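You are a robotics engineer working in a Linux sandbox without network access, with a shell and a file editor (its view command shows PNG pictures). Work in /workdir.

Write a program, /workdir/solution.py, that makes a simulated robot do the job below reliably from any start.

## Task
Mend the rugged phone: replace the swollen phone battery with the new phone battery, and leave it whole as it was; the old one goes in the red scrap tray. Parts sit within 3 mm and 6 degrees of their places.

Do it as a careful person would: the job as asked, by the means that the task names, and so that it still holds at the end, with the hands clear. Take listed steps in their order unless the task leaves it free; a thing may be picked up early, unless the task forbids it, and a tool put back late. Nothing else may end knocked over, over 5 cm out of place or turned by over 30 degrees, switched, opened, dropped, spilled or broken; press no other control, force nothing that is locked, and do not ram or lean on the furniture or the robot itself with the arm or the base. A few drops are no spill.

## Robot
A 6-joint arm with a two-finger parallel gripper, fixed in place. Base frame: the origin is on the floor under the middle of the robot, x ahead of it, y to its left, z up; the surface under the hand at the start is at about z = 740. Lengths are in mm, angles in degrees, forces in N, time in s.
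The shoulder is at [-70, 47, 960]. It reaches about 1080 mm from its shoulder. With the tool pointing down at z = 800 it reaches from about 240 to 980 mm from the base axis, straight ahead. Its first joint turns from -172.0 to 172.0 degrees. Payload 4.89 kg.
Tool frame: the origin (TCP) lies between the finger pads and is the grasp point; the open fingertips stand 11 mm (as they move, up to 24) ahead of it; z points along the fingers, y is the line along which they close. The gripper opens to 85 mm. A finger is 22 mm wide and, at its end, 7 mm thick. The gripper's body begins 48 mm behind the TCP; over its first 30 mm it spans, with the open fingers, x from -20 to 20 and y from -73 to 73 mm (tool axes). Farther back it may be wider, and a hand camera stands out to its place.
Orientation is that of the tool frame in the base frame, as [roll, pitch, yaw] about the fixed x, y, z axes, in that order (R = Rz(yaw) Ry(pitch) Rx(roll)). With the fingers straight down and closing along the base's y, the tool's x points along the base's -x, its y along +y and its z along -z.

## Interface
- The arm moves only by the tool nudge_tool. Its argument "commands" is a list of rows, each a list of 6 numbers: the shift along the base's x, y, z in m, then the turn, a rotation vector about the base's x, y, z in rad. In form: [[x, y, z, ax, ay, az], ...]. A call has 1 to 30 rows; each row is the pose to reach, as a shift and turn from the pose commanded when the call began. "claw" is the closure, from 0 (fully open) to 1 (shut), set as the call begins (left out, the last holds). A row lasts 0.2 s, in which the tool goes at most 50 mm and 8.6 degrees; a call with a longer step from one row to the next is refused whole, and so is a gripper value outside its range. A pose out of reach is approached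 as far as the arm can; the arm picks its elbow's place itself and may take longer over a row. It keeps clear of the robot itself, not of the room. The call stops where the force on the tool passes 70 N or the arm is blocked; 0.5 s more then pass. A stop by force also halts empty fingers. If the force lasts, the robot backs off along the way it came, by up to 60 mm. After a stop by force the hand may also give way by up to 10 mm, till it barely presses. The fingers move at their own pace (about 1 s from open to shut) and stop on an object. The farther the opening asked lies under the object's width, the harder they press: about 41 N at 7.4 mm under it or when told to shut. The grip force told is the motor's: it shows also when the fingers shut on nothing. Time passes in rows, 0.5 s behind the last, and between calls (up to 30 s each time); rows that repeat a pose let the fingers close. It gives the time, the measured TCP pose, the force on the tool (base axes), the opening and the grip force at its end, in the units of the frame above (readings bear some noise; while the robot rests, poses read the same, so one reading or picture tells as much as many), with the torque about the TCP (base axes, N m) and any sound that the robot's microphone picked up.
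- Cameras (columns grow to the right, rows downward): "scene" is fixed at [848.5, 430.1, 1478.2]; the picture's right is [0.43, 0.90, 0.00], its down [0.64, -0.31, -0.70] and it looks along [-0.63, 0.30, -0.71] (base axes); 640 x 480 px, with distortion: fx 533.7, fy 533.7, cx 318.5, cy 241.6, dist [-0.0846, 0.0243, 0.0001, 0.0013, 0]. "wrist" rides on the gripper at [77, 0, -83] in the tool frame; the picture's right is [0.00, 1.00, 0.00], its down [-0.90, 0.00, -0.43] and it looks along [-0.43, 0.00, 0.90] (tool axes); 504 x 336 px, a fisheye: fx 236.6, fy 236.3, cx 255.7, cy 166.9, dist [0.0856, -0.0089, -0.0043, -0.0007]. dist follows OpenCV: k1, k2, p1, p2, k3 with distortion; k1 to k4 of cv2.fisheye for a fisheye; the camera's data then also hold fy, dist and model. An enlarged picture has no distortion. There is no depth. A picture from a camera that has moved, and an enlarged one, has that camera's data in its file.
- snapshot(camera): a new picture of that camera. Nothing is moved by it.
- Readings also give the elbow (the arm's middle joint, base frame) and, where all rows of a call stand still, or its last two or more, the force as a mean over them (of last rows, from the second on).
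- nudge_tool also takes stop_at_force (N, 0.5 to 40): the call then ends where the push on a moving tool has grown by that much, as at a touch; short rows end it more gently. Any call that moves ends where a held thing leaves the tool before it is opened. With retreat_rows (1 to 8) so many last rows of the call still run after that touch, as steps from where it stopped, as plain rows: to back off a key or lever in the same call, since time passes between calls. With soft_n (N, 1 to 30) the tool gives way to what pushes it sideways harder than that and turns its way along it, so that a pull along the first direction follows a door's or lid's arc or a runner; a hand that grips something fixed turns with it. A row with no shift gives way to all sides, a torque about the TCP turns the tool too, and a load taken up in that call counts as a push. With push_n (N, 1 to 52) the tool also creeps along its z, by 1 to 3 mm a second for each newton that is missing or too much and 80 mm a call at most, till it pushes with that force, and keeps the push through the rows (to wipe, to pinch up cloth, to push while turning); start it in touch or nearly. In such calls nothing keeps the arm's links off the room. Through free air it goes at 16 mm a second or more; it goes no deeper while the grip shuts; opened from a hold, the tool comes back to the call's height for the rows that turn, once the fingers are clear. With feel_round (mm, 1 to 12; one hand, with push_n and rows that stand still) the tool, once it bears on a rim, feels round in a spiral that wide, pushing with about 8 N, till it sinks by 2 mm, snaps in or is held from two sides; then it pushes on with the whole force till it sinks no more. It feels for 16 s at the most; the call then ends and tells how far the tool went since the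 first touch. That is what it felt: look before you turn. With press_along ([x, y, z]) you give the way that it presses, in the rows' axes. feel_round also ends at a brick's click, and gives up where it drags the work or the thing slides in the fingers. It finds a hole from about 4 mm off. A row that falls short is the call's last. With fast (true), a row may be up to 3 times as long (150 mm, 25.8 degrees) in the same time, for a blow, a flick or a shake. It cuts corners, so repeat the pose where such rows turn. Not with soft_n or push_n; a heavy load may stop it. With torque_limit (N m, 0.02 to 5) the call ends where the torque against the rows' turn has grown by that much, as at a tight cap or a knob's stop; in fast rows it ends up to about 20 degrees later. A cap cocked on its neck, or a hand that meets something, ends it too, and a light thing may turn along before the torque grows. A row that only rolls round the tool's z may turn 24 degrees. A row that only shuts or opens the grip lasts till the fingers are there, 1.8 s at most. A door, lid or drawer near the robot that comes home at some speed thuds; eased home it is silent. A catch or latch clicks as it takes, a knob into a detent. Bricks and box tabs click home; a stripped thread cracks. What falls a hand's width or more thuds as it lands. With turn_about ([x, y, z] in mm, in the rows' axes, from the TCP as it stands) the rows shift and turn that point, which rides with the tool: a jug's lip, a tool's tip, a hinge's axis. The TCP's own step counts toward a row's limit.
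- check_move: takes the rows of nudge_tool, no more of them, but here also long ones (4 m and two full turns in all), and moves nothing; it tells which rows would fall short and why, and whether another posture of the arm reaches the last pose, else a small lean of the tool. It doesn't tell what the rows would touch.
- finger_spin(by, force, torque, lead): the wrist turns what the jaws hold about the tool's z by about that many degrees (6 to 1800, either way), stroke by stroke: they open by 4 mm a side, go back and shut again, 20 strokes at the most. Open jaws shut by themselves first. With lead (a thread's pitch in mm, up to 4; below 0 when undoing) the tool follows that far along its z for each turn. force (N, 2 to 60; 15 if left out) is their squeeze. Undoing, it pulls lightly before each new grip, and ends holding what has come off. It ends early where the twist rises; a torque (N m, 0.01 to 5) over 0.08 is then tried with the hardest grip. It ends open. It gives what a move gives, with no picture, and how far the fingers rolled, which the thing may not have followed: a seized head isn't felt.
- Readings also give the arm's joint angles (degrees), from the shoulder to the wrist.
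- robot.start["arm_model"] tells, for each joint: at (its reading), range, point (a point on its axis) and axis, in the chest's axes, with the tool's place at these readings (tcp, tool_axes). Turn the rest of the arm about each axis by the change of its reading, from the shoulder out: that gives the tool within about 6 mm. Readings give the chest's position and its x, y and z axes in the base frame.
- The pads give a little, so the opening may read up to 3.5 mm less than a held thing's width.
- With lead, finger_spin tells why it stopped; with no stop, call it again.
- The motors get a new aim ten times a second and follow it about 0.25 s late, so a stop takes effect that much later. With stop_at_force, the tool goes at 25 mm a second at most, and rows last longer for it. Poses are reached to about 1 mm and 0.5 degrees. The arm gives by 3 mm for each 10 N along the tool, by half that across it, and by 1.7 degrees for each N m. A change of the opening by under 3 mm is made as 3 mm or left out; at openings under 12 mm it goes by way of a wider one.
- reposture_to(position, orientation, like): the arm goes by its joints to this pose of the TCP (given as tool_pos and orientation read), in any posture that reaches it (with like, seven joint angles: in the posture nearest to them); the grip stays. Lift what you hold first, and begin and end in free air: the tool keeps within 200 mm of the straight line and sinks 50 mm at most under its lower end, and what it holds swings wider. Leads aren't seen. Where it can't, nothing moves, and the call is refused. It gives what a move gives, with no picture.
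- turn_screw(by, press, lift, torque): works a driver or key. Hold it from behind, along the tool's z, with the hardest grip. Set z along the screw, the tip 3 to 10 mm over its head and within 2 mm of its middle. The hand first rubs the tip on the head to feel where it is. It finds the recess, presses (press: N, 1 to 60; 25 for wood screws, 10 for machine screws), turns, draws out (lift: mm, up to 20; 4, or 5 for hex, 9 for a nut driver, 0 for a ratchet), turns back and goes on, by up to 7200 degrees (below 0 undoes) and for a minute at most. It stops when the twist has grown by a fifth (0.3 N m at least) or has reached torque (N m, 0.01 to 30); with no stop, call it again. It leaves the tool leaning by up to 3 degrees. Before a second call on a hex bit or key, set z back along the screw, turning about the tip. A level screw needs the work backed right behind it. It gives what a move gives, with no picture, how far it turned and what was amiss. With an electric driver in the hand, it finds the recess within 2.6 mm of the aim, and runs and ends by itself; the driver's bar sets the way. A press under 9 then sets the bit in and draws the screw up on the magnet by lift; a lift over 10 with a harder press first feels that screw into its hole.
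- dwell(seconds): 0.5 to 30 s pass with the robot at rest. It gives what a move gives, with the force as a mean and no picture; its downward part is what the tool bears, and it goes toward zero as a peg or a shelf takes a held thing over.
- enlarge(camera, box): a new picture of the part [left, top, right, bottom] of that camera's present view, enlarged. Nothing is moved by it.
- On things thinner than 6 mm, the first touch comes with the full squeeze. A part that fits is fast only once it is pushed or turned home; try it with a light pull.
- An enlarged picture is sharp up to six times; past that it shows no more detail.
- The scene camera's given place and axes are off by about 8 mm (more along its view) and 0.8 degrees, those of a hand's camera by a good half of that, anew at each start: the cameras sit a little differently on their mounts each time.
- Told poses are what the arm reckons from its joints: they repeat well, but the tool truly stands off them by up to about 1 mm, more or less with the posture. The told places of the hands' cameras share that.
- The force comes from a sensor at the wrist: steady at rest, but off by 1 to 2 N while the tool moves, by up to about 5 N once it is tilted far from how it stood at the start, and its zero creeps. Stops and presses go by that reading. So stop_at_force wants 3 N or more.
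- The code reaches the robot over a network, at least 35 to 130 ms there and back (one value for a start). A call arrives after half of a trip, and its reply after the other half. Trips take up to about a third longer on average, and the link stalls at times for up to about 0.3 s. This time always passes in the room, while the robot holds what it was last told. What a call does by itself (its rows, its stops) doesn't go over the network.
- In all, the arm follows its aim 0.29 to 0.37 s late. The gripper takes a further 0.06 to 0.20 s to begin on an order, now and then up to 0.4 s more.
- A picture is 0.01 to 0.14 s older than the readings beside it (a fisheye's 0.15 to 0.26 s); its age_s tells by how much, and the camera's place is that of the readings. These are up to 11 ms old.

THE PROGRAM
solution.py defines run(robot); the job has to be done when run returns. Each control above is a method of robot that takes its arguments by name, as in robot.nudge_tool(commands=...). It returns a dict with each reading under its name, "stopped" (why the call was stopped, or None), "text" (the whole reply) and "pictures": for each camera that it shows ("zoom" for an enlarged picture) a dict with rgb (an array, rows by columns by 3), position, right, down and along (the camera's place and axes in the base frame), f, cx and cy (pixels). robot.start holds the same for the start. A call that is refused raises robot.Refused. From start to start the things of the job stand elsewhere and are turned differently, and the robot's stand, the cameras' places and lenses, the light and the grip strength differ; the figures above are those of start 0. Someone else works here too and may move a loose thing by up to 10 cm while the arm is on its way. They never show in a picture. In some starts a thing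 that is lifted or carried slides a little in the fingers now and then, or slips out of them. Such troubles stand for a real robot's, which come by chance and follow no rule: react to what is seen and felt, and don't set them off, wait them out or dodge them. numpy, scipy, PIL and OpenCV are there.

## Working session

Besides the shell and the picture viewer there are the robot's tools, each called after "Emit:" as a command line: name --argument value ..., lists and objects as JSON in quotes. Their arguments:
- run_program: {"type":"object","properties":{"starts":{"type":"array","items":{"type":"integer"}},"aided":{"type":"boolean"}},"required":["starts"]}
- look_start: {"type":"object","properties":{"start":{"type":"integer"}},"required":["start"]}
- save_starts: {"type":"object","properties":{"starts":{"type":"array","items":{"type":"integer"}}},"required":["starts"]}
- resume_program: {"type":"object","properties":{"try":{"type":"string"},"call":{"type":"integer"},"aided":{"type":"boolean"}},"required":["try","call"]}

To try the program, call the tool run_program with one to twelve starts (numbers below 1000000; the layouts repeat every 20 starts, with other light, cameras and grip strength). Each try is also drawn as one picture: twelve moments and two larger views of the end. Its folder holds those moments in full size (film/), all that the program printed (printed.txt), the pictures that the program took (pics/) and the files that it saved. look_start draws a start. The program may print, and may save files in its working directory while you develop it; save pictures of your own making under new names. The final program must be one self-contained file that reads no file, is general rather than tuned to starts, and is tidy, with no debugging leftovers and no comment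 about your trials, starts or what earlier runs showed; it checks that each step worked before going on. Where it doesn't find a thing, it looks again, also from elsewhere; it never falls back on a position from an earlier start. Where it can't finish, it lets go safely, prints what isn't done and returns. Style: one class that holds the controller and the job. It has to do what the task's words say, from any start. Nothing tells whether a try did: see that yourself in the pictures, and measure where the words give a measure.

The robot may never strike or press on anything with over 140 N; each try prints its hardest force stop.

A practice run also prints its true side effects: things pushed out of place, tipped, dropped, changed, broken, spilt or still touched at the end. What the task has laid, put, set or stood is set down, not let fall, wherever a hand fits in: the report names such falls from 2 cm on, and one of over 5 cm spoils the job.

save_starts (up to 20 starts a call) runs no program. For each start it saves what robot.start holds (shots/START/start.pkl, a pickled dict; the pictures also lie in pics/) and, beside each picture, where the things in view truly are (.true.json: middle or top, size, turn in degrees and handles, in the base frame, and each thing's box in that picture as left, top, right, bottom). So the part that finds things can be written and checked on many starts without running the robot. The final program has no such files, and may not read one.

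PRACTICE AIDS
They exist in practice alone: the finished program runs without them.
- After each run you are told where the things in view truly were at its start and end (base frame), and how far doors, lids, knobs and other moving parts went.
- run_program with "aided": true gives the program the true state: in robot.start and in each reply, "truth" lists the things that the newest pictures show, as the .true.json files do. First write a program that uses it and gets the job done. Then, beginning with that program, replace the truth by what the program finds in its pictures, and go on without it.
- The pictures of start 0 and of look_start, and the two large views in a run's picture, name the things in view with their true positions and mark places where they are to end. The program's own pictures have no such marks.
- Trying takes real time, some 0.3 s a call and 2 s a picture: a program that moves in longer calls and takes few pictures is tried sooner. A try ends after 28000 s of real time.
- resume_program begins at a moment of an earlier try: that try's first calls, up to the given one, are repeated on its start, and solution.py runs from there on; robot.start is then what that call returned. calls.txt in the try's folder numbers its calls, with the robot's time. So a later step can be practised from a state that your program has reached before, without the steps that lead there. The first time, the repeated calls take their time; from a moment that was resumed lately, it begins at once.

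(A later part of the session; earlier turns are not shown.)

```bash
cd /workdir && sed -n 1,420p src/job.py
```

```text
class PhoneRepair:
    """Drives the arm and swaps the phone's battery."""

    def __init__(self, robot):
        self.robot = robot
        self.reading = robot.start
        self.aim = self.tool()
        self.lens = between(self.tool(), camera_pose(robot.start["pictures"]["wrist"]))
        self.mount = np.eye(4)      # correction of the hand camera's told pose
        self.table = TABLE_GUESS
        self.phone = None           # middle of the phone's inside, x away from its camera end
        self.bench = None           # on the table under the phone, with the robot towards -y
        self.places = {}            # where each thing was last seen or left
        self.seats = {}             # where the phone's parts sat, by their x in the phone
        self.fallen = set()         # the parts that have slipped and not been seen since
        self.fitted = set()         # the parts that were pressed home
        self.spots = []             # free places on the table for the part at hand
        self.grip = None
        self.sounds = ""
        self.failures = []          # the holds that have failed in the present step
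        self.random = np.random.default_rng(0)

    # ----- The arm -----

    def tool(self):
        matrix = pose(self.reading["tool_pos"])
        matrix[:3, :3] = Rotation.from_euler("xyz", self.reading["orientation"], degrees=True).as_matrix()
        return matrix

    def wrist_angle(self, target):
        """About the last joint's angle at a pose, taken nearest to the middle of its range."""
        tool = self.tool()
        bearing = np.degrees(np.arctan2(target[1, 3], target[0, 3]) - np.arctan2(tool[1, 3], tool[0, 3]))
        return wrap(self.reading["joint angles"][-1] + bearing - yaw_of(target) + yaw_of(tool))

    def path(self, start, target, step, turn=8.0):
        """Poses along a straight line, turning the way that the wrist allows."""
        spin = wrap(yaw_of(target) - yaw_of(start))
        if abs(spin) > 20:
            spin += 360 * round((self.wrist_angle(start) - self.wrist_angle(target) - spin) / 360)
        lean = turn_of(between(level(yaw=spin) @ start, target))
        shift = target[:3, 3] - start[:3, 3]
        count = int(max(np.linalg.norm(shift) / step, (abs(spin) + np.linalg.norm(lean)) / turn)) + 1
        poses = []
        for share in np.arange(1, count + 1) / count:
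            poses.append(level(yaw=share * spin) @ start @ pose(turn=share * lean))
            poses[-1][:3, 3] = start[:3, 3] + share * shift
        return poses

    def rows(self, poses):
        return [np.r_[(p - self.aim)[:3, 3] / 1000, np.radians(turn_of(p @ np.linalg.inv(self.aim)))].tolist()
                for p in poses]

    def can_reach(self, targets):
        poses = [self.aim]
        for target in targets:
            poses += self.path(poses[-1], target, 500, 60)
        try:
            return "fall short" not in self.robot.check_move(commands=self.rows(poses[1:]))["text"]
        except self.robot.Refused:
            return False

    def nudge(self, poses, **options):
        """Runs one call through these poses and tells whether it was stopped."""
        self.reading = self.robot.nudge_tool(commands=self.rows(poses), **options)
        text, stopped = self.reading["text"], self.reading["stopped"] is not None
        short = "out of reach" in text or (not stopped and np.linalg.norm((self.tool() - poses[-1])[:3, 3]) > 20)
        self.aim = self.tool() if stopped or short else poses[-1]
        self.sounds += " ".join(line for line in text.splitlines() if line.startswith("heard"))
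        if self.grip and self.reading["opening"] < max(self.grip.hold.width - 4, self.grip.hold.shut + 1):
            self.fallen.add(self.grip.part.name)
            raise Setback(f"the {self.open_hand().name} slipped out of the fingers")
        if short:
            raise Setback("a pose was out of reach")
        return stopped

    def glide(self, target, step=40.0, rest=2, **options):
        """Moves in a straight line and tells whether it was stopped."""
        poses = self.path(self.aim, target, step)
        for first in range(0, len(poses), 20):
            if self.nudge(poses[first:first + 20] + poses[-1:] * (rest if first + 20 >= len(poses) else 0), **options):
                return True
        return False

    def move(self, target, **options):
        if self.glide(target, **options):
            raise Setback(f"a move was {self.reading['stopped']}")

    def feel(self, target, step=1.5, force=3.0):
        """Creeps towards the target and tells whether something was touched."""
        return self.glide(target, step=step, rest=1, stop_at_force=force)

    def settle(self, target):
        """Goes to a pose and trims off the sideways error that the joints' friction leaves."""
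        self.move(target, step=10)
        for _ in range(3):
            error = (target[:3, 3] - self.tool()[:3, 3]) * [1, 1, 0]
            if np.linalg.norm(error) < 0.5:
                break
            self.move(pose(0.7 * error) @ self.aim)

    def rise(self, z, step=25.0):
        if z > self.aim[2, 3] + 1:
            self.move(level(z=z - self.aim[2, 3]) @ self.aim, step=step, rest=0)

    def aloft(self, tool, grip=None):
        """The tool pose, raised if need be so that the hand and its load pass over everything on the table."""
        load = lowest(tool @ grip.in_hand, grip.part.corners) if grip else lowest(tool, finger_points(20)) - 15
        return level(z=max(0, self.table + CARRY_HEIGHT - min(load, lowest(tool, HAND)))) @ tool

    def travel(self, target, **options):
        """Goes up, across and down."""
        step, above = 15 if self.grip else 40, self.aloft(target, self.grip)
        self.rise(self.aloft(self.aim, self.grip)[2, 3], step)
        if above[2, 3] > target[2, 3] + 1:
            self.move(above, step=step, rest=0, **options)
        self.move(target, step=step, **options)

    def fingers(self, opening, rows=4):
        self.nudge([self.aim] * rows, claw=closure(opening))

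    def open_hand(self):
        """Opens the fingers a little and returns the part that they held."""
        grip, self.grip = self.grip, None
        self.places[grip.part.name] = self.tool() @ grip.in_hand
        self.fingers(grip.hold.width + PLAY - 1)
        return grip.part

    # ----- The cameras -----

    def look(self, point, radius, camera="wrist"):
        """An enlarged picture of what lies within `radius` of a point."""
        lens, on_hand = self.robot.start["pictures"][camera], camera == "wrist"
        ray = apply(np.linalg.inv(self.tool() @ self.lens @ self.mount if on_hand else camera_pose(lens)), point)
        angle = np.arctan2(np.hypot(*ray[:2]), ray[2])
        off_axis = angle * (1 + lens["dist"][0] * angle ** 2) if on_hand else np.tan(angle)
        centre = np.array([lens["cx"], lens["cy"]]) + lens["f"] * off_axis * unit(ray[:2])
        size = np.array(lens["rgb"].shape[1::-1])
        half = np.minimum(max(lens["f"] * np.arctan(radius / np.linalg.norm(ray)), 36), size / 2)
        centre = np.clip(centre, half, size - half)
        corners = [int(round(v)) for v in (*(centre - half), *(centre + half))]
        picture = self.robot.enlarge(camera=camera, box=corners)["pictures"]["zoom"]
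        told = camera_pose(picture)
        if on_hand:
            told[:3, 3] = self.tool()[:3, 3] - told[:3, :3] @ np.linalg.inv(self.lens)[:3, 3]
        return SimpleNamespace(rgb=np.asarray(picture["rgb"], np.float32), f=picture["f"], told=told,
                               centre=np.array([picture["cx"], picture["cy"]]), opening=self.reading["opening"],
                               camera=told @ self.mount if on_hand else told, tool=self.tool() if on_hand else None)

    def look_at(self, thing, place, margin, camera="wrist"):
        return self.look(apply(place, thing.middle + UP * thing.height / 2), thing.extent + margin, camera)

    def hover(self, place, height, ahead=0.0, opening=85.0):
        """Brings the hand, fingers down, `height` over the table above a place, or as near to it as the arm gets."""
        target = level(*place[:2, 3], self.table + height, yaw_of(place)) @ level(x=ahead) @ FINGERS_DOWN
        target[:2, 3] *= max(1.0, np.interp(height, [100, 230], [330, 445]) / np.linalg.norm(target[:2, 3]))
        while np.linalg.norm(target[:2, 3]) > 800 and not self.can_reach([level(z=20) @ target]):
            target[:2, 3] *= 0.98
        self.travel(target, claw=closure(opening))

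    def upright(self, place, limit=90):
        """The level frame at a place, turned round if the wrist would else be twisted past `limit`."""
        frame = level(*place[:3, 3], yaw_of(place))
        return frame if abs(self.wrist_angle(frame @ FINGERS_DOWN)) <= limit else frame @ level(yaw=180)

    def recognise(self, thing, centre, half, height=0.0, camera="wrist"):
        """Searches around a point for a thing that lies about level, and confirms it in a closer picture."""
        view = self.look(np.r_[centre[:2], self.table], half + thing.extent, camera)
        for guess in level_fits(view, thing, level(*centre[:2], self.table + height), half)[:3]:
            found = identify([self.look_at(thing, guess.place, 15, camera)], thing, thing.marks, guess.place, ROUGHLY)
            if found.score > SURE:
                return found.place
        return None

    # ----- Getting to know the phone -----

    def find_phone(self):
        """Finds the closed phone with the scene camera, else with the hand's, staying above the leaflet."""
        scene = camera_pose(self.robot.start["pictures"]["scene"])
        centre = scene[:3, 3] + scene[:3, 2] * (self.table - scene[2, 3]) / scene[2, 2]
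        self.rise(self.table + 320)
        bearing = np.degrees(np.arctan2(centre[1], centre[0]))
        for offset in (0, -28, 28, -56, 56):
            hint = self.recognise(COVER, centre, 550, PHONE_FLOOR, "scene")
            spots = [] if hint is None else [(self.upright(hint), 70)]
            for spot, half in spots + [(level(yaw=bearing + offset) @ level(x=580), 250)]:
                self.hover(spot, 320)
                place = self.recognise(COVER, spot[:3, 3], half, PHONE_FLOOR)
                if place is not None:
                    return level(*place[:3, 3], yaw_of(place))
        raise Setback("the phone wasn't found")

    def calibrate(self):
        """Views the phone from several sides and feels its height; that gives its pose and the camera's mounting."""
        lid = self.find_phone()
        facing = 0 if np.linalg.inv(lid)[1, 3] < 0 else 180
        sightings = []
        for yaw, height, ahead in ((0, 200, -100), (0, 200, 50), (90, 130, 10),
                                   (180, 130, 10), (180, 200, 30), (0, 110, 10)):
            self.hover(lid @ level(yaw=facing + yaw), height, ahead)
            view = self.look_at(COVER, lid, 28)
            for guess in level_fits(view, COVER, lid, 45)[:1]:
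                found = fit([view], COVER.marks, guess.place, ANYHOW, 3)
                sightings += found.sightings if found.score > SURE else []
        if len(sightings) < 5:
            raise Setback("the phone wasn't seen well enough")
        _, lid = adjust(sightings, lid, 100)
        self.hover(lid @ level(yaw=facing), lid[2, 3] - self.table + COVER.height + 50, opening=14)
        if not self.feel(level(z=-55) @ self.aim, step=2.5):
            raise Setback("the phone's cover wasn't felt")
        lid[2, 3] = self.tool()[2, 3] - fingertip(self.reading["opening"]) - COVER.height
        self.mount, self.phone = adjust(sightings, lid, 0.001)
        self.bench = self.phone @ level(z=-PHONE_FLOOR, yaw=facing)
        self.table = self.bench[2, 3]
        self.places = {part.name: self.seat(part) for part in (COVER, SHIELD, PLUG, OLD_BATTERY)}
        self.places[JIG.name] = self.bench
        return True

    def seat(self, part):
        return self.seats.get(part.seat, self.phone @ level(x=part.seat))

    def is_seated(self, part, place, slack=1.0):
        offset = between(self.seat(part), place)
        return np.linalg.norm(offset[:3, 3]) < 1.6 * slack and np.linalg.norm(turn_of(offset)) < 2.5 * slack

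    # ----- Finding things -----

    def known(self, but=None):
        return [(thing, self.places[thing.name]) for thing in THINGS if thing.name in self.places and thing is not but]

    def room(self, points, but=None):
        """How far points are from the table and from the things on it; negative inside them."""
        distances = [distance_to(*known, points) for known in self.known(but)]
        return np.min([points[..., 2] - self.table, *distances], axis=0)

    def support(self, thing, place):
        """The height at which a thing rests if it lies flat on the table, the jig, the phone or the tray."""
        column = np.r_[place[:2, 3], self.table] + np.arange(30.0)[:, None] * UP
        inside = [distance_to(*known, column + 0.5 * UP) < 0 for known in self.known(thing)
                  if known[0] is JIG or known[0] is TRAY]
        return self.table + np.any(inside, axis=0).sum()

    def lies_flat(self, thing, place, slack=0.5):
        return tilt_of(place) < min(2 * slack, 6) and abs(place[2, 3] - self.support(thing, place)) < slack

    def measure(self, thing, guess):
        """The pose of a thing that lies flat near `guess`, seen from close above, or None."""
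        if guess is None:
            return None
        guess = level(*guess[:2, 3], self.support(thing, guess), yaw_of(guess))
        height = guess[2, 3] - self.table + thing.height + 30 + 0.6 * thing.extent
        self.hover(self.upright(guess, self.twist_limit(thing)), max(height, 75), ahead=10)
        views = [self.look_at(thing, guess, 14)]
        flat = identify(views, thing, thing.marks, guess, LYING, 5)
        loose = fit(views, thing.marks, flat.place, ANYHOW, 1.5)
        offset = between(flat.place, loose.place)
        if flat.score > SURE and (flat.score > loose.score - 0.15 or (abs(offset[2, 3]) < 1.5 and tilt_of(offset) < 3)):
            return level(*flat.place[:2, 3], guess[2, 3], yaw_of(flat.place))
        return None

    def scan(self, thing, x, y, yaw=0):
        """The pose of a thing that lies flat in the wider surroundings of a point of the bench, or None."""
        spot = self.bench @ level(x, min(y, 90), 0, yaw)
        self.hover(spot, 230, ahead=20)
        return self.measure(thing, self.recognise(thing, spot[:3, 3], 170))

    def survey(self, thing, x, y, half, yaw):
        """The pose of a part that has fallen within `half` of a point of the bench, seen from three sides, or None."""
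        centre, views = apply(self.bench, (x, y, 15)), []
        for dx, dy, _ in apply(level(yaw=yaw), [(-25, 0, 0), (-25, -110, 0), (-125, 0, 0)]):
            self.hover(self.bench @ level(x + dx, min(y + dy, 65), 0, yaw), 135, ahead=77)
            views.append(self.look(centre, max(half, 45) + thing.extent))
        for found in fallen_fits(views, thing, centre, half, lambda points: self.room(points, thing))[:1]:
            if found.score > (0.5 if thing.lettering else SURE):
                flat = self.measure(thing, found.place) if self.lies_flat(thing, found.place, 1.3) else None
                return found.place if flat is None else flat
        return None

    def searches(self, thing, side):
        """Yields what each look for a thing finds: at its last place, around that, and all over the bench."""
        known = thing.name in self.places
        last = self.places[thing.name] if known else self.recognise(thing, self.bench[:3, 3], 450, camera="scene")
        x, y, _ = (0, 0, 0) if last is None else between(self.bench, last)[:3, 3]
        may_have_fallen = known and thing is not TRAY
        if known and thing.name not in self.fallen and self.lies_flat(thing, last, 7):
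            yield self.measure(thing, last)
            yield self.scan(thing, x, y)
        for half, yaw in itertools.product((70, 25), (0, 180)) if may_have_fallen else ():
            yield self.survey(thing, x, y, half, yaw)
        for yaw in (0, 90):
            for spot in [(x, y), *grid((0, -190, 190), (20, -170))]:
                yield self.scan(thing, *spot, yaw)
        for pitch, half in ((110, 65), (45, 25)) if may_have_fallen else ():
            for dx, dy in grid((0, -pitch, pitch), (0, -pitch, pitch))[1:]:
                yield self.survey(thing, x + dx, y + dy, half, side)

    def observe(self, thing):
        """Returns a thing's pose, searching for it if it has moved."""
        for place in itertools.chain(self.searches(thing, side=0), self.searches(thing, side=180)):
            if place is not None:
                self.places[thing.name] = place
                self.fallen.discard(thing.name)
                return place
        raise Failure(f"the {thing.name} wasn't found")

    def free_spots(self, part):
        """The barest places for a part on the table in front of the phone, the best first."""
        cell, span = 2.0, (260, 160)
        need = 2 * (((part.high - part.low)[1::-1] / 2 + (30, 22)) / cell).astype(int) + 1
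        points, costs = [], []
        for x in (0, -170, 170):
            frame = self.bench @ level(x, -180)
            self.hover(frame, 260, ahead=20)
            free = bare_table(self.look(frame[:3, 3], 330), frame, span, cell)
            cells = apply(frame, grid(*(np.arange(-s, s + 1, cell) for s in span), [0]))
            for known in self.known():
                free &= gap_to(*known, cells).reshape(free.shape) > 0
            clutter = 1 - cv2.blur(np.float32(free), need[::-1].tolist(), borderType=cv2.BORDER_CONSTANT).ravel()
            points.append(cells)
            costs.append(np.linalg.norm(cells - apply(self.bench, (*part.parking, 0)), axis=1) + 3e4 * clutter +
                         10 * np.maximum(390 - np.linalg.norm(cells[:, :2], axis=1), 0))
            if costs[-1].min() < 200:
                break
        points, costs, spots = np.vstack(points), np.concatenate(costs), []
        for _ in range(3):
            spots.append(level(*points[costs.argmin()], yaw_of(self.phone)))
            costs[np.linalg.norm(points - spots[-1][:3, 3], axis=1) < 60] = np.inf
        return spots

    # ----- Choosing a grip -----

    @staticmethod
    def twist_limit(thing):
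        return 140 if thing.snaps else 90

    def fitting_grip(self, part, place):
        """The grip from straight above with which a part is fitted, or None if it doesn't lie flat and free."""
        pinch, (x, tip) = part.holds[0], part.grip
        frame = self.upright(place @ level(x, 0, tip), self.twist_limit(part))
        tool = frame @ level(z=fingertip(pinch.width)) @ FINGERS_DOWN
        free = self.room(apply(tool, finger_points(pinch.width)), part).min() > 0.9
        if self.lies_flat(part, place) and (free or self.is_seated(part, place, 2.5)):
            return grip_on(part, pinch, tool, place)
        return None

    def hand_room(self, tool, part):
        """How far the hand's body, camera and wrist stay from the things, the leaflet and the arm's own links."""
        points = apply(tool, HAND)
        _, y, z = apply(np.linalg.inv(self.bench), points).T
        leaflet = 0.8 * (max(80, between(self.bench, tool)[1, 3] + 50) + 0.73 * z - y)
        inward = tool[:2, 2] @ unit(tool[:2, 3])
        return min(self.room(points, part).min(), leaflet.min(), 100 * (0.75 - inward))

    def turned(self, grip, stance, spot):
        """The tool poses at which a gripped part stands on a spot; it is best laid along it, with little twist."""
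        def cost(tool):
            across = abs((tool @ grip.in_hand)[:3, 1] @ spot[:3, 0])
            return 2 * across + abs(self.wrist_angle(tool) - 40) / 180

        tools = [standing(grip, level(yaw=yaw_of(spot) + yaw) @ stance, spot) for yaw in (0, 90, 180, 270)]
        return sorted((tool for tool in tools if abs(self.wrist_angle(tool)) < 155), key=cost)

    def plan_transfer(self, part, place, spot):
        """A grip on a part, however it lies, and the tool pose that stands it on a spot as upright as can be.
        After a failure, other holds and directions are preferred."""
        grip = self.fitting_grip(part, place)
        if grip:
            return grip, self.turned(grip, FINGERS_DOWN, spot)[0]
        variety = functools.cache(lambda *direction: self.random.normal(0, 0.35 * len(self.failures)))
        options = []
        for pinch, tool, cost in grasps(part, place):
            room, twist = self.room(apply(tool, finger_points(pinch.width))).min(), abs(self.wrist_angle(tool))
            if room > -1.5 and twist < 155 and self.hand_room(tool, part) > 4:
                cost += 0.6 * max(2 - room, 0) + 4 * max(0.4 - room, 0) + twist / 250
                cost += 2 * sum(failed is pinch for failed in self.failures) + variety(*np.round(tool[:3, 2], 2))
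                grip = grip_on(part, pinch, tool, place)
                options += [(cost + extra, tool, grip, stance) for stance, extra in stances(grip, tool)]
        tried = set()
        for _, tool, grip, stance in sorted(options, key=lambda option: option[0]):
            for goal in self.turned(grip, stance, spot)[:2]:
                kind = tuple(np.round(np.r_[turn_of(tool), turn_of(goal)] / 5))
                if kind not in tried and len(tried) < 60 and self.hand_room(goal, part) > 4:
                    tried.add(kind)
                    if self.can_reach([self.aloft(tool), tool, self.aloft(tool, grip), self.aloft(goal, grip), goal]):
                        return grip, goal
        raise Setback(f"there is no way to take the {part.name}")

    # ----- Handling parts -----

    def pick(self, grip, place):
        """Closes the fingers on a part; tells whether they got as deep as they should."""
        part, width = grip.part, grip.hold.width
        if self.is_seated(part, place):
            self.seats.setdefault(part.seat, level(*place[:3, 3], yaw_of(self.phone)))
        grasp = place @ np.linalg.inv(grip.in_hand)
        back = unit(UP - grasp[:3, 1] * grasp[2, 1])
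        depth = (apply(place, part.corners) @ back).max() - (apply(grasp, finger_points(width)) @ back).min() + 6
        self.travel(pose(depth * back) @ grasp, claw=closure(width + PLAY))
        self.settle(pose(depth * back) @ grasp)
        self.feel(pose(-depth * back) @ self.aim, step=3, force=4)
        short = (self.tool() - grasp)[:3, 3] @ back
        if short > 3:
            raise Setback(f"the fingers found no room beside the {part.name}")
        self.fitted.discard(part.name)
        self.fingers(grip.hold.shut, rows=5)
        if abs(self.reading["opening"] - width) > min(3.5, width - grip.hold.shut - 1.5):
            self.fingers(width + PLAY)
            raise Setback(f"the fingers didn't close on the {part.name}")
        centred, grip.in_hand = grip.in_hand[1, 3], between(self.tool(), place)
        grip.in_hand[1, 3] = centred
        self.grip = grip
        return short < 1.5

    def lift(self):
        self.move(level(z=10) @ self.aim, step=2, rest=0)

    def release(self):
        part = self.open_hand()
```

```bash
cd /workdir && sed -n 420,570p src/job.py; cat src/inject.py src/inject2.py src/debug.py build.py t15.py
```

```text
        part = self.open_hand()
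        self.move(level(z=part.height + 5) @ self.aim, step=6, rest=0)

    def set_down(self, tool, spots):
        """Lowers the held part, with the tool turned as given, onto one spot after another; tells if one was free."""
        for spot in spots:
            goal = standing(self.grip, tool, spot)
            self.travel(self.aloft(goal, self.grip))
            if not self.feel(level(z=10) @ goal, step=5, force=4):
                self.feel(level(z=-8) @ goal)
            if self.tool()[2, 3] < goal[2, 3] + 8.5:
                return True
        return False

    def transfer(self, part, place, spots):
        grip, goal = self.plan_transfer(part, place, spots[0])
        self.failures.append(grip.hold)
        self.pick(grip, place)
        self.lift()
        if not self.set_down(goal, spots):
            raise Setback(f"no place was free for the {part.name}")
        self.release()
        self.failures.pop()

    def check_grip(self, spread, reach):
        """Measures where the held part sits in the fingers, also if it has slid; tells whether it was made out."""
        part, expected = self.grip.part, self.tool() @ self.grip.in_hand
        views = [self.look_at(part, expected, 10)]
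        found = fit(views, part.marks, expected, spread, reach)
        slid = max((fit(views, part.marks, expected @ pose(slide), CARRIED, 1.5) for slide in SLIDES),
                   key=lambda result: result.score)
        if slid.score > found.score + 0.1:
            found = fit(views, part.marks, slid.place, SLID, 1.5)
        if found.score > SURE:
            self.grip.in_hand = between(self.tool(), found.place)
        return found.score > SURE

    def tool_for(self, place):
        return place @ np.linalg.inv(self.grip.in_hand)

    def height_over(self, seat):
        return between(seat, self.tool() @ self.grip.in_hand)[2, 3]

    def press(self, force):
        """Pushes down till the wrist reads that force or a catch snaps."""
        for _ in range(6):
            missing = force - self.reading["wrist_force"][2]
            if missing < 2 or "snap" in self.sounds:
                break
            self.glide(level(z=-min(missing / 2.6, 4)) @ self.aim, step=1.5)

    def insert(self):
        """Lowers the held part into its seat, feeling about for it, and presses it home."""
        part, seat = self.grip.part, self.seat(self.grip.part)
        self.travel(self.tool_for(level(z=14) @ seat))
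        for tries, (dx, dy) in enumerate(((0, 0), (0, 0), (0.8, 0), (-0.8, 0), (0, 0.8), (0, -0.8))):
            if not self.check_grip(CARRIED, 1.5) and tries:
                raise Setback(f"the {part.name} has shifted in the fingers")
            self.settle(self.tool_for(seat @ level(dx, dy, 6)))
            self.sounds, rest = "", self.reading["wrist_force"][2]
            self.feel(level(z=-9) @ self.aim, step=1)
            self.press(rest + 8)
            if self.height_over(seat) < (2.3 if part.snaps else 1.6):
                if part.snaps:
                    self.press(rest + 40)
                if not part.snaps or "snap" in self.sounds:
                    self.move(level(z=self.tool()[2, 3] - 0.7 - self.aim[2, 3]) @ self.aim, step=5, rest=1)
                    self.fitted.add(part.name)
                    return self.release()
            self.move(self.tool_for(level(z=12) @ seat), step=4)
        raise Setback(f"the {part.name} didn't go in")

    # ----- The job. Each step looks first: it returns True if its work is done, and else does it. -----

    def take_out(self, part):
        place = self.observe(part)
        if self.lies_flat(part, place) and place[2, 3] < self.table + 1:
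            return True
        return self.transfer(part, place, self.spots)

    def scrap(self, part):
        tray = self.observe(TRAY)
        place = self.observe(part)
        if self.lies_flat(part, place, 3) and gap_to(TRAY, tray, apply(place, part.corners)).max() < 0:
            return True
        return self.transfer(part, place, [tray @ level(z=TRAY_FLOOR)])

    def put_in(self, part):
        place = self.observe(part)
        if part.name in self.fitted and self.is_seated(part, place):
            return True
        grip = self.fitting_grip(part, place)
        if grip is None:
            return self.transfer(part, place, self.spots)
        deep = self.pick(grip, place)
        self.check_grip(HELD, 3)
        self.lift()
        if not deep:
            raise Setback(f"the {part.name} sits too low in the fingers")
        return self.insert()

    def let_go(self):
        """Stands whatever is held on the table, or else on what lies there."""
        if self.grip:
            self.set_down(self.aim, self.spots)
            self.release()
            self.spots = []

    def persist(self, step, *parts):
        """Repeats a step till it finds its work done."""
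        self.failures, self.spots = [], []
        for _ in range(16):
            try:
                self.let_go()
                for part in parts:
                    self.spots = self.spots or self.free_spots(part)
                if step(*parts):
                    return
            except (Setback, self.robot.Refused) as setback:
                print(f"Trying again: {setback}.")
                self.spots = self.spots if self.grip else []
        raise Failure("a step kept failing")

    def run(self):
        steps = [("find the phone", self.calibrate),
                 ("take off the back cover", self.take_out, COVER),
                 ("take off the connector shield", self.take_out, SHIELD),
                 ("unplug the battery connector", self.take_out, PLUG),
                 ("put the swollen battery in the scrap tray", self.scrap, OLD_BATTERY),
                 ("put in the new battery", self.put_in, NEW_BATTERY),
                 ("plug in the battery connector", self.put_in, PLUG),
                 ("fit the connector shield", self.put_in, SHIELD),
                 ("fit the back cover", self.put_in, COVER),
                 ("see that the swollen battery is still in the tray", self.scrap, OLD_BATTERY)]
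        try:
            while steps:
                self.persist(*steps[0][1:])
                print(f"Done: {steps.pop(0)[0]}.")
        except Failure as trouble:
            print(f"Stopped: {trouble}. Not done: {'; '.join(step[0] for step in steps)}.")
        try:
            self.let_go()
            self.rise(self.table + 140)
        except (Setback, self.robot.Refused) as trouble:
            print(f"The hand isn't clear: {trouble}.")


def run(robot):
    PhoneRepair(robot).run()
def hook(j):
    rng=np.random.default_rng(int(abs(j.robot.start['pictures']['scene']['position'][0])*1000)+SEED)
    todo={SHIELD.name:[1,1],PLUG.name:[1,1],OLD_BATTERY.name:[1],NEW_BATTERY.name:[1],COVER.name:[0,1]}
    phase={}; travel=j.travel
    def t(target,**o):
        g=j.grip
        if g and np.linalg.norm((target-j.aim)[:2,3])>60 and lean_of(target)<3 and lean_of(j.aim)<3:
            n=g.part.name; k=int(len(j.fitted)>0 and g.part.snaps)
            if todo[n][k] and rng.random()<(.9 if g.part in (SHIELD,PLUG) else .6):
                todo[n][k]=0
                j.rise(j.aloft(j.aim,g)[2,3],15); P=j.path(j.aim,j.aloft(target,g),15); P=P[:max(1,min(20,int(rng.random()*len(P))))]
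                j.nudge(P); print('DROP',n,_rel(j.tool()@g.in_hand))
                if g.part in (SHIELD,PLUG) and rng.random()<.4:
                    j.move(level(z=14)@j.aim); j.move(j.tool_for(j.tool()@g.in_hand@pose(turn=(0,rng.uniform(30,50)*(1 if g.in_hand[0,0]<0 else -1),0))))
                j.grip=None; j.fingers(g.hold.width+10); j.grip=g; j.fingers(0,rows=8)
        return travel(target,**o)
    j.travel=t
SEED=2
def hook(j):
    rng=np.random.default_rng(int(abs(j.robot.start['pictures']['scene']['position'][0])*1000))
    n=[0]; sd=j.set_down; fg=j.fitting_grip
    def fitting_grip(part,place):
        g=fg(part,place)
        if part is SHIELD and not n[0] and g and g.in_hand[0,0]<0: g.in_hand=level(yaw=180)@g.in_hand
        return g
    def set_down(tool,spots):
        g=j.grip
        if g.part is SHIELD and not n[0]:
            n[0]=1; phi=rng.choice([0,0,0,-30,30]); print('EDGE',phi)
            tool=j.bench@level(yaw=phi+180)@pose(turn=(0,-55,0))@np.linalg.inv(g.in_hand)
            spots=[j.bench@level(40,-135)]
        return sd(tool,spots)
    def take_out(part,f=j.take_out):
        if part is PLUG:
            print('SHIELD at',_rel(j.places[SHIELD.name])); raise Failure('end of test')
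        return f(part)
    j.set_down=set_down; j.fitting_grip=fitting_grip; j.take_out=take_out


# ===== development logging =====
import pickle, time, traceback
_LOG = []
_F = open('log.txt', 'w'); _print = print
def print(*a):
    _print(*a, file=_F, flush=True)
    if not str(a[0]).startswith((' ', 'Done')): _print(*a)
def _p6(T): return np.round(np.r_[T[:3,3],Rotation.from_matrix(T[:3,:3]).as_euler('xyz',degrees=True)],2).tolist()
_S = {'quiet': 0}
def _rel(T): return _p6(between(_S['job'].phone, T) if _S['job'].phone is not None else T)
def _name(model):
    for t in THINGS:
        if t.marks is model: return t.name, 'marks'
        if getattr(t, 'hull', None) is model: return t.name, 'hull'
_fit = fit
def _keep(views, model, guess, spread, reach, r):
    j = _S['job']; n, kind = _name(model)
    print('      fit', n, kind, 'pic', [v.n for v in views], spread[2], 'score %.2f' % r.score, _rel(r.place))
    _LOG.append(dict(ns=[v.n for v in views], name=n, kind=kind, guess=guess, spread=spread, reach=reach, place=r.place, score=r.score, phone=j.phone, table=j.table, cameras=[v.camera.copy() for v in views], mount=j.mount))
def fit(views, model, guess, spread, reach=3.0):
    r = _fit(views, model, guess, spread, reach)
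    if not _S['quiet']: _keep(views, model, guess, spread, reach, r)
    return r
_ff = fallen_fits
def fallen_fits(views, thing, *a):
    _S['quiet'] = 1; t = time.process_time(); F = _ff(views, thing, *a); _S['quiet'] = 0
    print('      fallen %.0fs' % (time.process_time() - t), [v.n for v in views])
    for r in F[:1]: _keep(views, thing.hull, r.place, ANYHOW, 1, r)
    return F
_lk = likeness
def likeness(*a):
    r = _lk(*a)
    if not _S['quiet'] and r != 1: print('      likeness %.2f' % r)
    return r
_VIEWS = {}
_look = PhoneRepair.look
def look(self, *a, **k):
    v = _look(self, *a, **k); v.n = len(_VIEWS); _S['calls'] += 1
    _VIEWS[v.n] = {**vars(v), 'rgb': cv2.imencode('.png', v.rgb.astype(np.uint8))[1]}
    return v
PhoneRepair.look = look
_nudge = PhoneRepair.nudge
def nudge(self, poses, **o):
    try: return _nudge(self, poses, **o)
    finally:
        r = self.reading; _S['calls'] += 1
        print('    #%d t%.0f' % (_S['calls'], r['t']), _rel(self.tool() @ FINGERS_DOWN), 'err', np.round(self.tool()[:3,3]-self.aim[:3,3],1).tolist(), 'F', r['wrist_force'], 'op', r['opening'], r['grip_force'], 'j6', r['joint angles'][-1], (r['stopped'] or '')[:90], ' '.join(l[:150] for l in r['text'].splitlines() if l.startswith(('heard', 'out of'))))
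PhoneRepair.nudge = nudge
def _trace(name):
    f = getattr(PhoneRepair, name)
    def g(self, *a, **k):
        print('  >', name, *[x.name for x in a if hasattr(x, 'name')]); t = time.process_time()
        r = f(self, *a, **k)
        if name == 'calibrate': print('  CALIB mount', _p6(self.mount), 'phone', _p6(self.phone))
        if name == 'height_over': print('  HEIGHT %.2f' % r, _p6(between(a[0], self.tool() @ self.grip.in_hand)))
        if name == 'check_grip': print('  GRIP', self.grip.part.name, _p6(FINGERS_DOWN @ self.grip.in_hand))
        if name in ('measure', 'survey'): print('  ' + name.upper(), a[0].name, None if r is None else _rel(r))
        if name == 'free_spots': print('  SPOTS', [_rel(s)[:2] for s in r])
        if name == 'can_reach': _S['calls'] += 1; print('  REACH', r)
        if name == 'plan_transfer':
            T = a[1] @ np.linalg.inv(r[0].in_hand)
            print('  PLAN %.0fs' % (time.process_time() - t), a[0].name, 'axis', r[0].hold.axis, 'grasp', _rel(T @ FINGERS_DOWN), 'room %.1f' % self.room(apply(T, finger_points(r[0].hold.width))).min(), 'goal', _rel(r[1] @ FINGERS_DOWN), 'part', _rel(r[1] @ r[0].in_hand))
        return r
    setattr(PhoneRepair, name, g)
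for _n in ('measure','survey','calibrate','recognise','observe','pick','set_down','insert','check_grip','height_over','free_spots','release','plan_transfer','can_reach'): _trace(_n)
def run(robot):
    j = _S['job'] = PhoneRepair(robot); _S['calls'] = 0
    #HOOK
    try: j.run()
    except Exception: print('CRASH', traceback.format_exc())
    pickle.dump((_VIEWS, _LOG), open('log.pkl', 'wb'))
import sys
R=lambda n: open('/workdir/src/%s.py'%n).read()
s=R('vision').replace('#SHAPES\n',R('shapes'))+R('vision2')+R('job')
if len(sys.argv)>1:
    s+=R('debug')
    if len(sys.argv)>2: s=s.replace('def run(robot):\n    j =',R(sys.argv[2])+'\ndef run(robot):\n    j =').replace('#HOOK','hook(j)')
open('/workdir/solution.py','w').write(s)
import os; os.environ['JOB']='1'
from vt import *
def P(v): T=pose(v[:3]); T[:3,:3]=Rotation.from_euler('xyz',v[3:],degrees=True).as_matrix(); return T
j=object.__new__(PhoneRepair); j.table=740; j.phone=level(300,650,762,0); j.bench=j.phone@level(z=-22); j.seats={}; j.failures=[]; j.random=np.random.default_rng(0)
j.reading={'tool_pos':[300,650,900],'orientation':[180,0,180],'joint angles':[50]}; j.can_reach=lambda t:True
cases=[(SHIELD,v) for v in ([-60.11, -82.76, -10.36, 179.45, -0.41, 173.22],[-70,-38.25,-6.9,30.82,-6.45,14.13],[-21.94,-72.73,-9.83,179.53,-0.31,75.24],[-57.75,-47.05,-8.09,28.85,20.86,-15.11],[-185.34,-98.18,-9.08,179.75,0.37,-125.95],[-87.77,-79.35,-3.06,167.23,-0.69,177.55],[-40.59,-66.58,-2.33,46.72,-50.82,-62.07],[-159.37,-89.11,-12.2,0,-74,-14.9],[-25,-115,-10,180,0,0])]
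cases+=[(PLUG,v) for v in ([-73.27, -71.36, -12.3, -179.07, -1.4, -163.41],[-0.65, -33.06, 3.68, 3.84, -1.97, 56.66],[194.63,-102.28,-12.5,179.73,-1.34,-104.11],[41.6,-67.18,-22,0,0,-27.32],[32.16,-78.82,-13,90.28,-0.46,123.61],[48.11,-63.08,-16.06,179.39,-87.96,7.23],[19.65,-34.46,2.15,-13.42,-0.69,4.32],[32.03,-74.65,-12.48,-178.69,-1.6,-149.34],[-3.16,-69.36,-12.8,90.61,-0.07,-161.45],[-25,-115,-16,0,-90,0],[-25,-115,-16,0,-90,90],[-25,-115,-12.4,180,0,0],[20,5,9.6,180,0,30],[20,5,9,90,0,30])]
cases+=[(NEW_BATTERY,v) for v in ([26.2,68.94,-8.12,2.56,20.79,97.76],[31.14,71.37,-15.41,-17.05,0.02,1.93],[33.61,36.34,2.93,-3.85,1.24,15.35],[-6.65,90.21,-22,0,0,-13.03],[141.28,10.52,0.97,3.75,4.31,22.29],[178.15,7.02,-7.09,-2.17,18.08,-0.35],[-12.66,14.27,2.78,3.38,0.04,-11.24])]
cases+=[(COVER,v) for v in ([-130.48,31.,-8.3,-23.31,0.19,25.46],[-171.09,48.02,-9.87,-20.27,0.23,6.67],[-49,20,8,3,4,2])]
for part,v in cases:
    T=j.phone@P(v); j.places={JIG.name:j.bench,TRAY.name:j.bench@level(225,15),COVER.name:j.bench@level(0,-235),part.name:T}
    t=time.time()
    try:
        g,goal=j.plan_transfer(part,T,j.bench@level(*part.parking))
        tool=T@np.linalg.inv(g.in_hand); x,_,z=apply(g.in_hand,g.hold.patch).T
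        print('%-9s'%part.name[:9],np.round(v).astype(int),'%.1fs'%(time.time()-t),'ax',g.hold.axis,'cov %.2f'%np.mean((abs(x)<11.01)&(z<fingertip(g.hold.width)+.01)),'room %.1f'%j.room(apply(tool,finger_points(g.hold.width))).min(),'grasp',p6(between(j.phone,tool@FINGERS_DOWN))[3:].round(),'goal',p6(between(j.phone,goal@FINGERS_DOWN))[3:].round(),'up',(goal@g.in_hand)[2,:3],'fall %.1f'%(lowest(goal@g.in_hand,part.corners)-740))
    except Setback as e: print(part.name,v,e)
```

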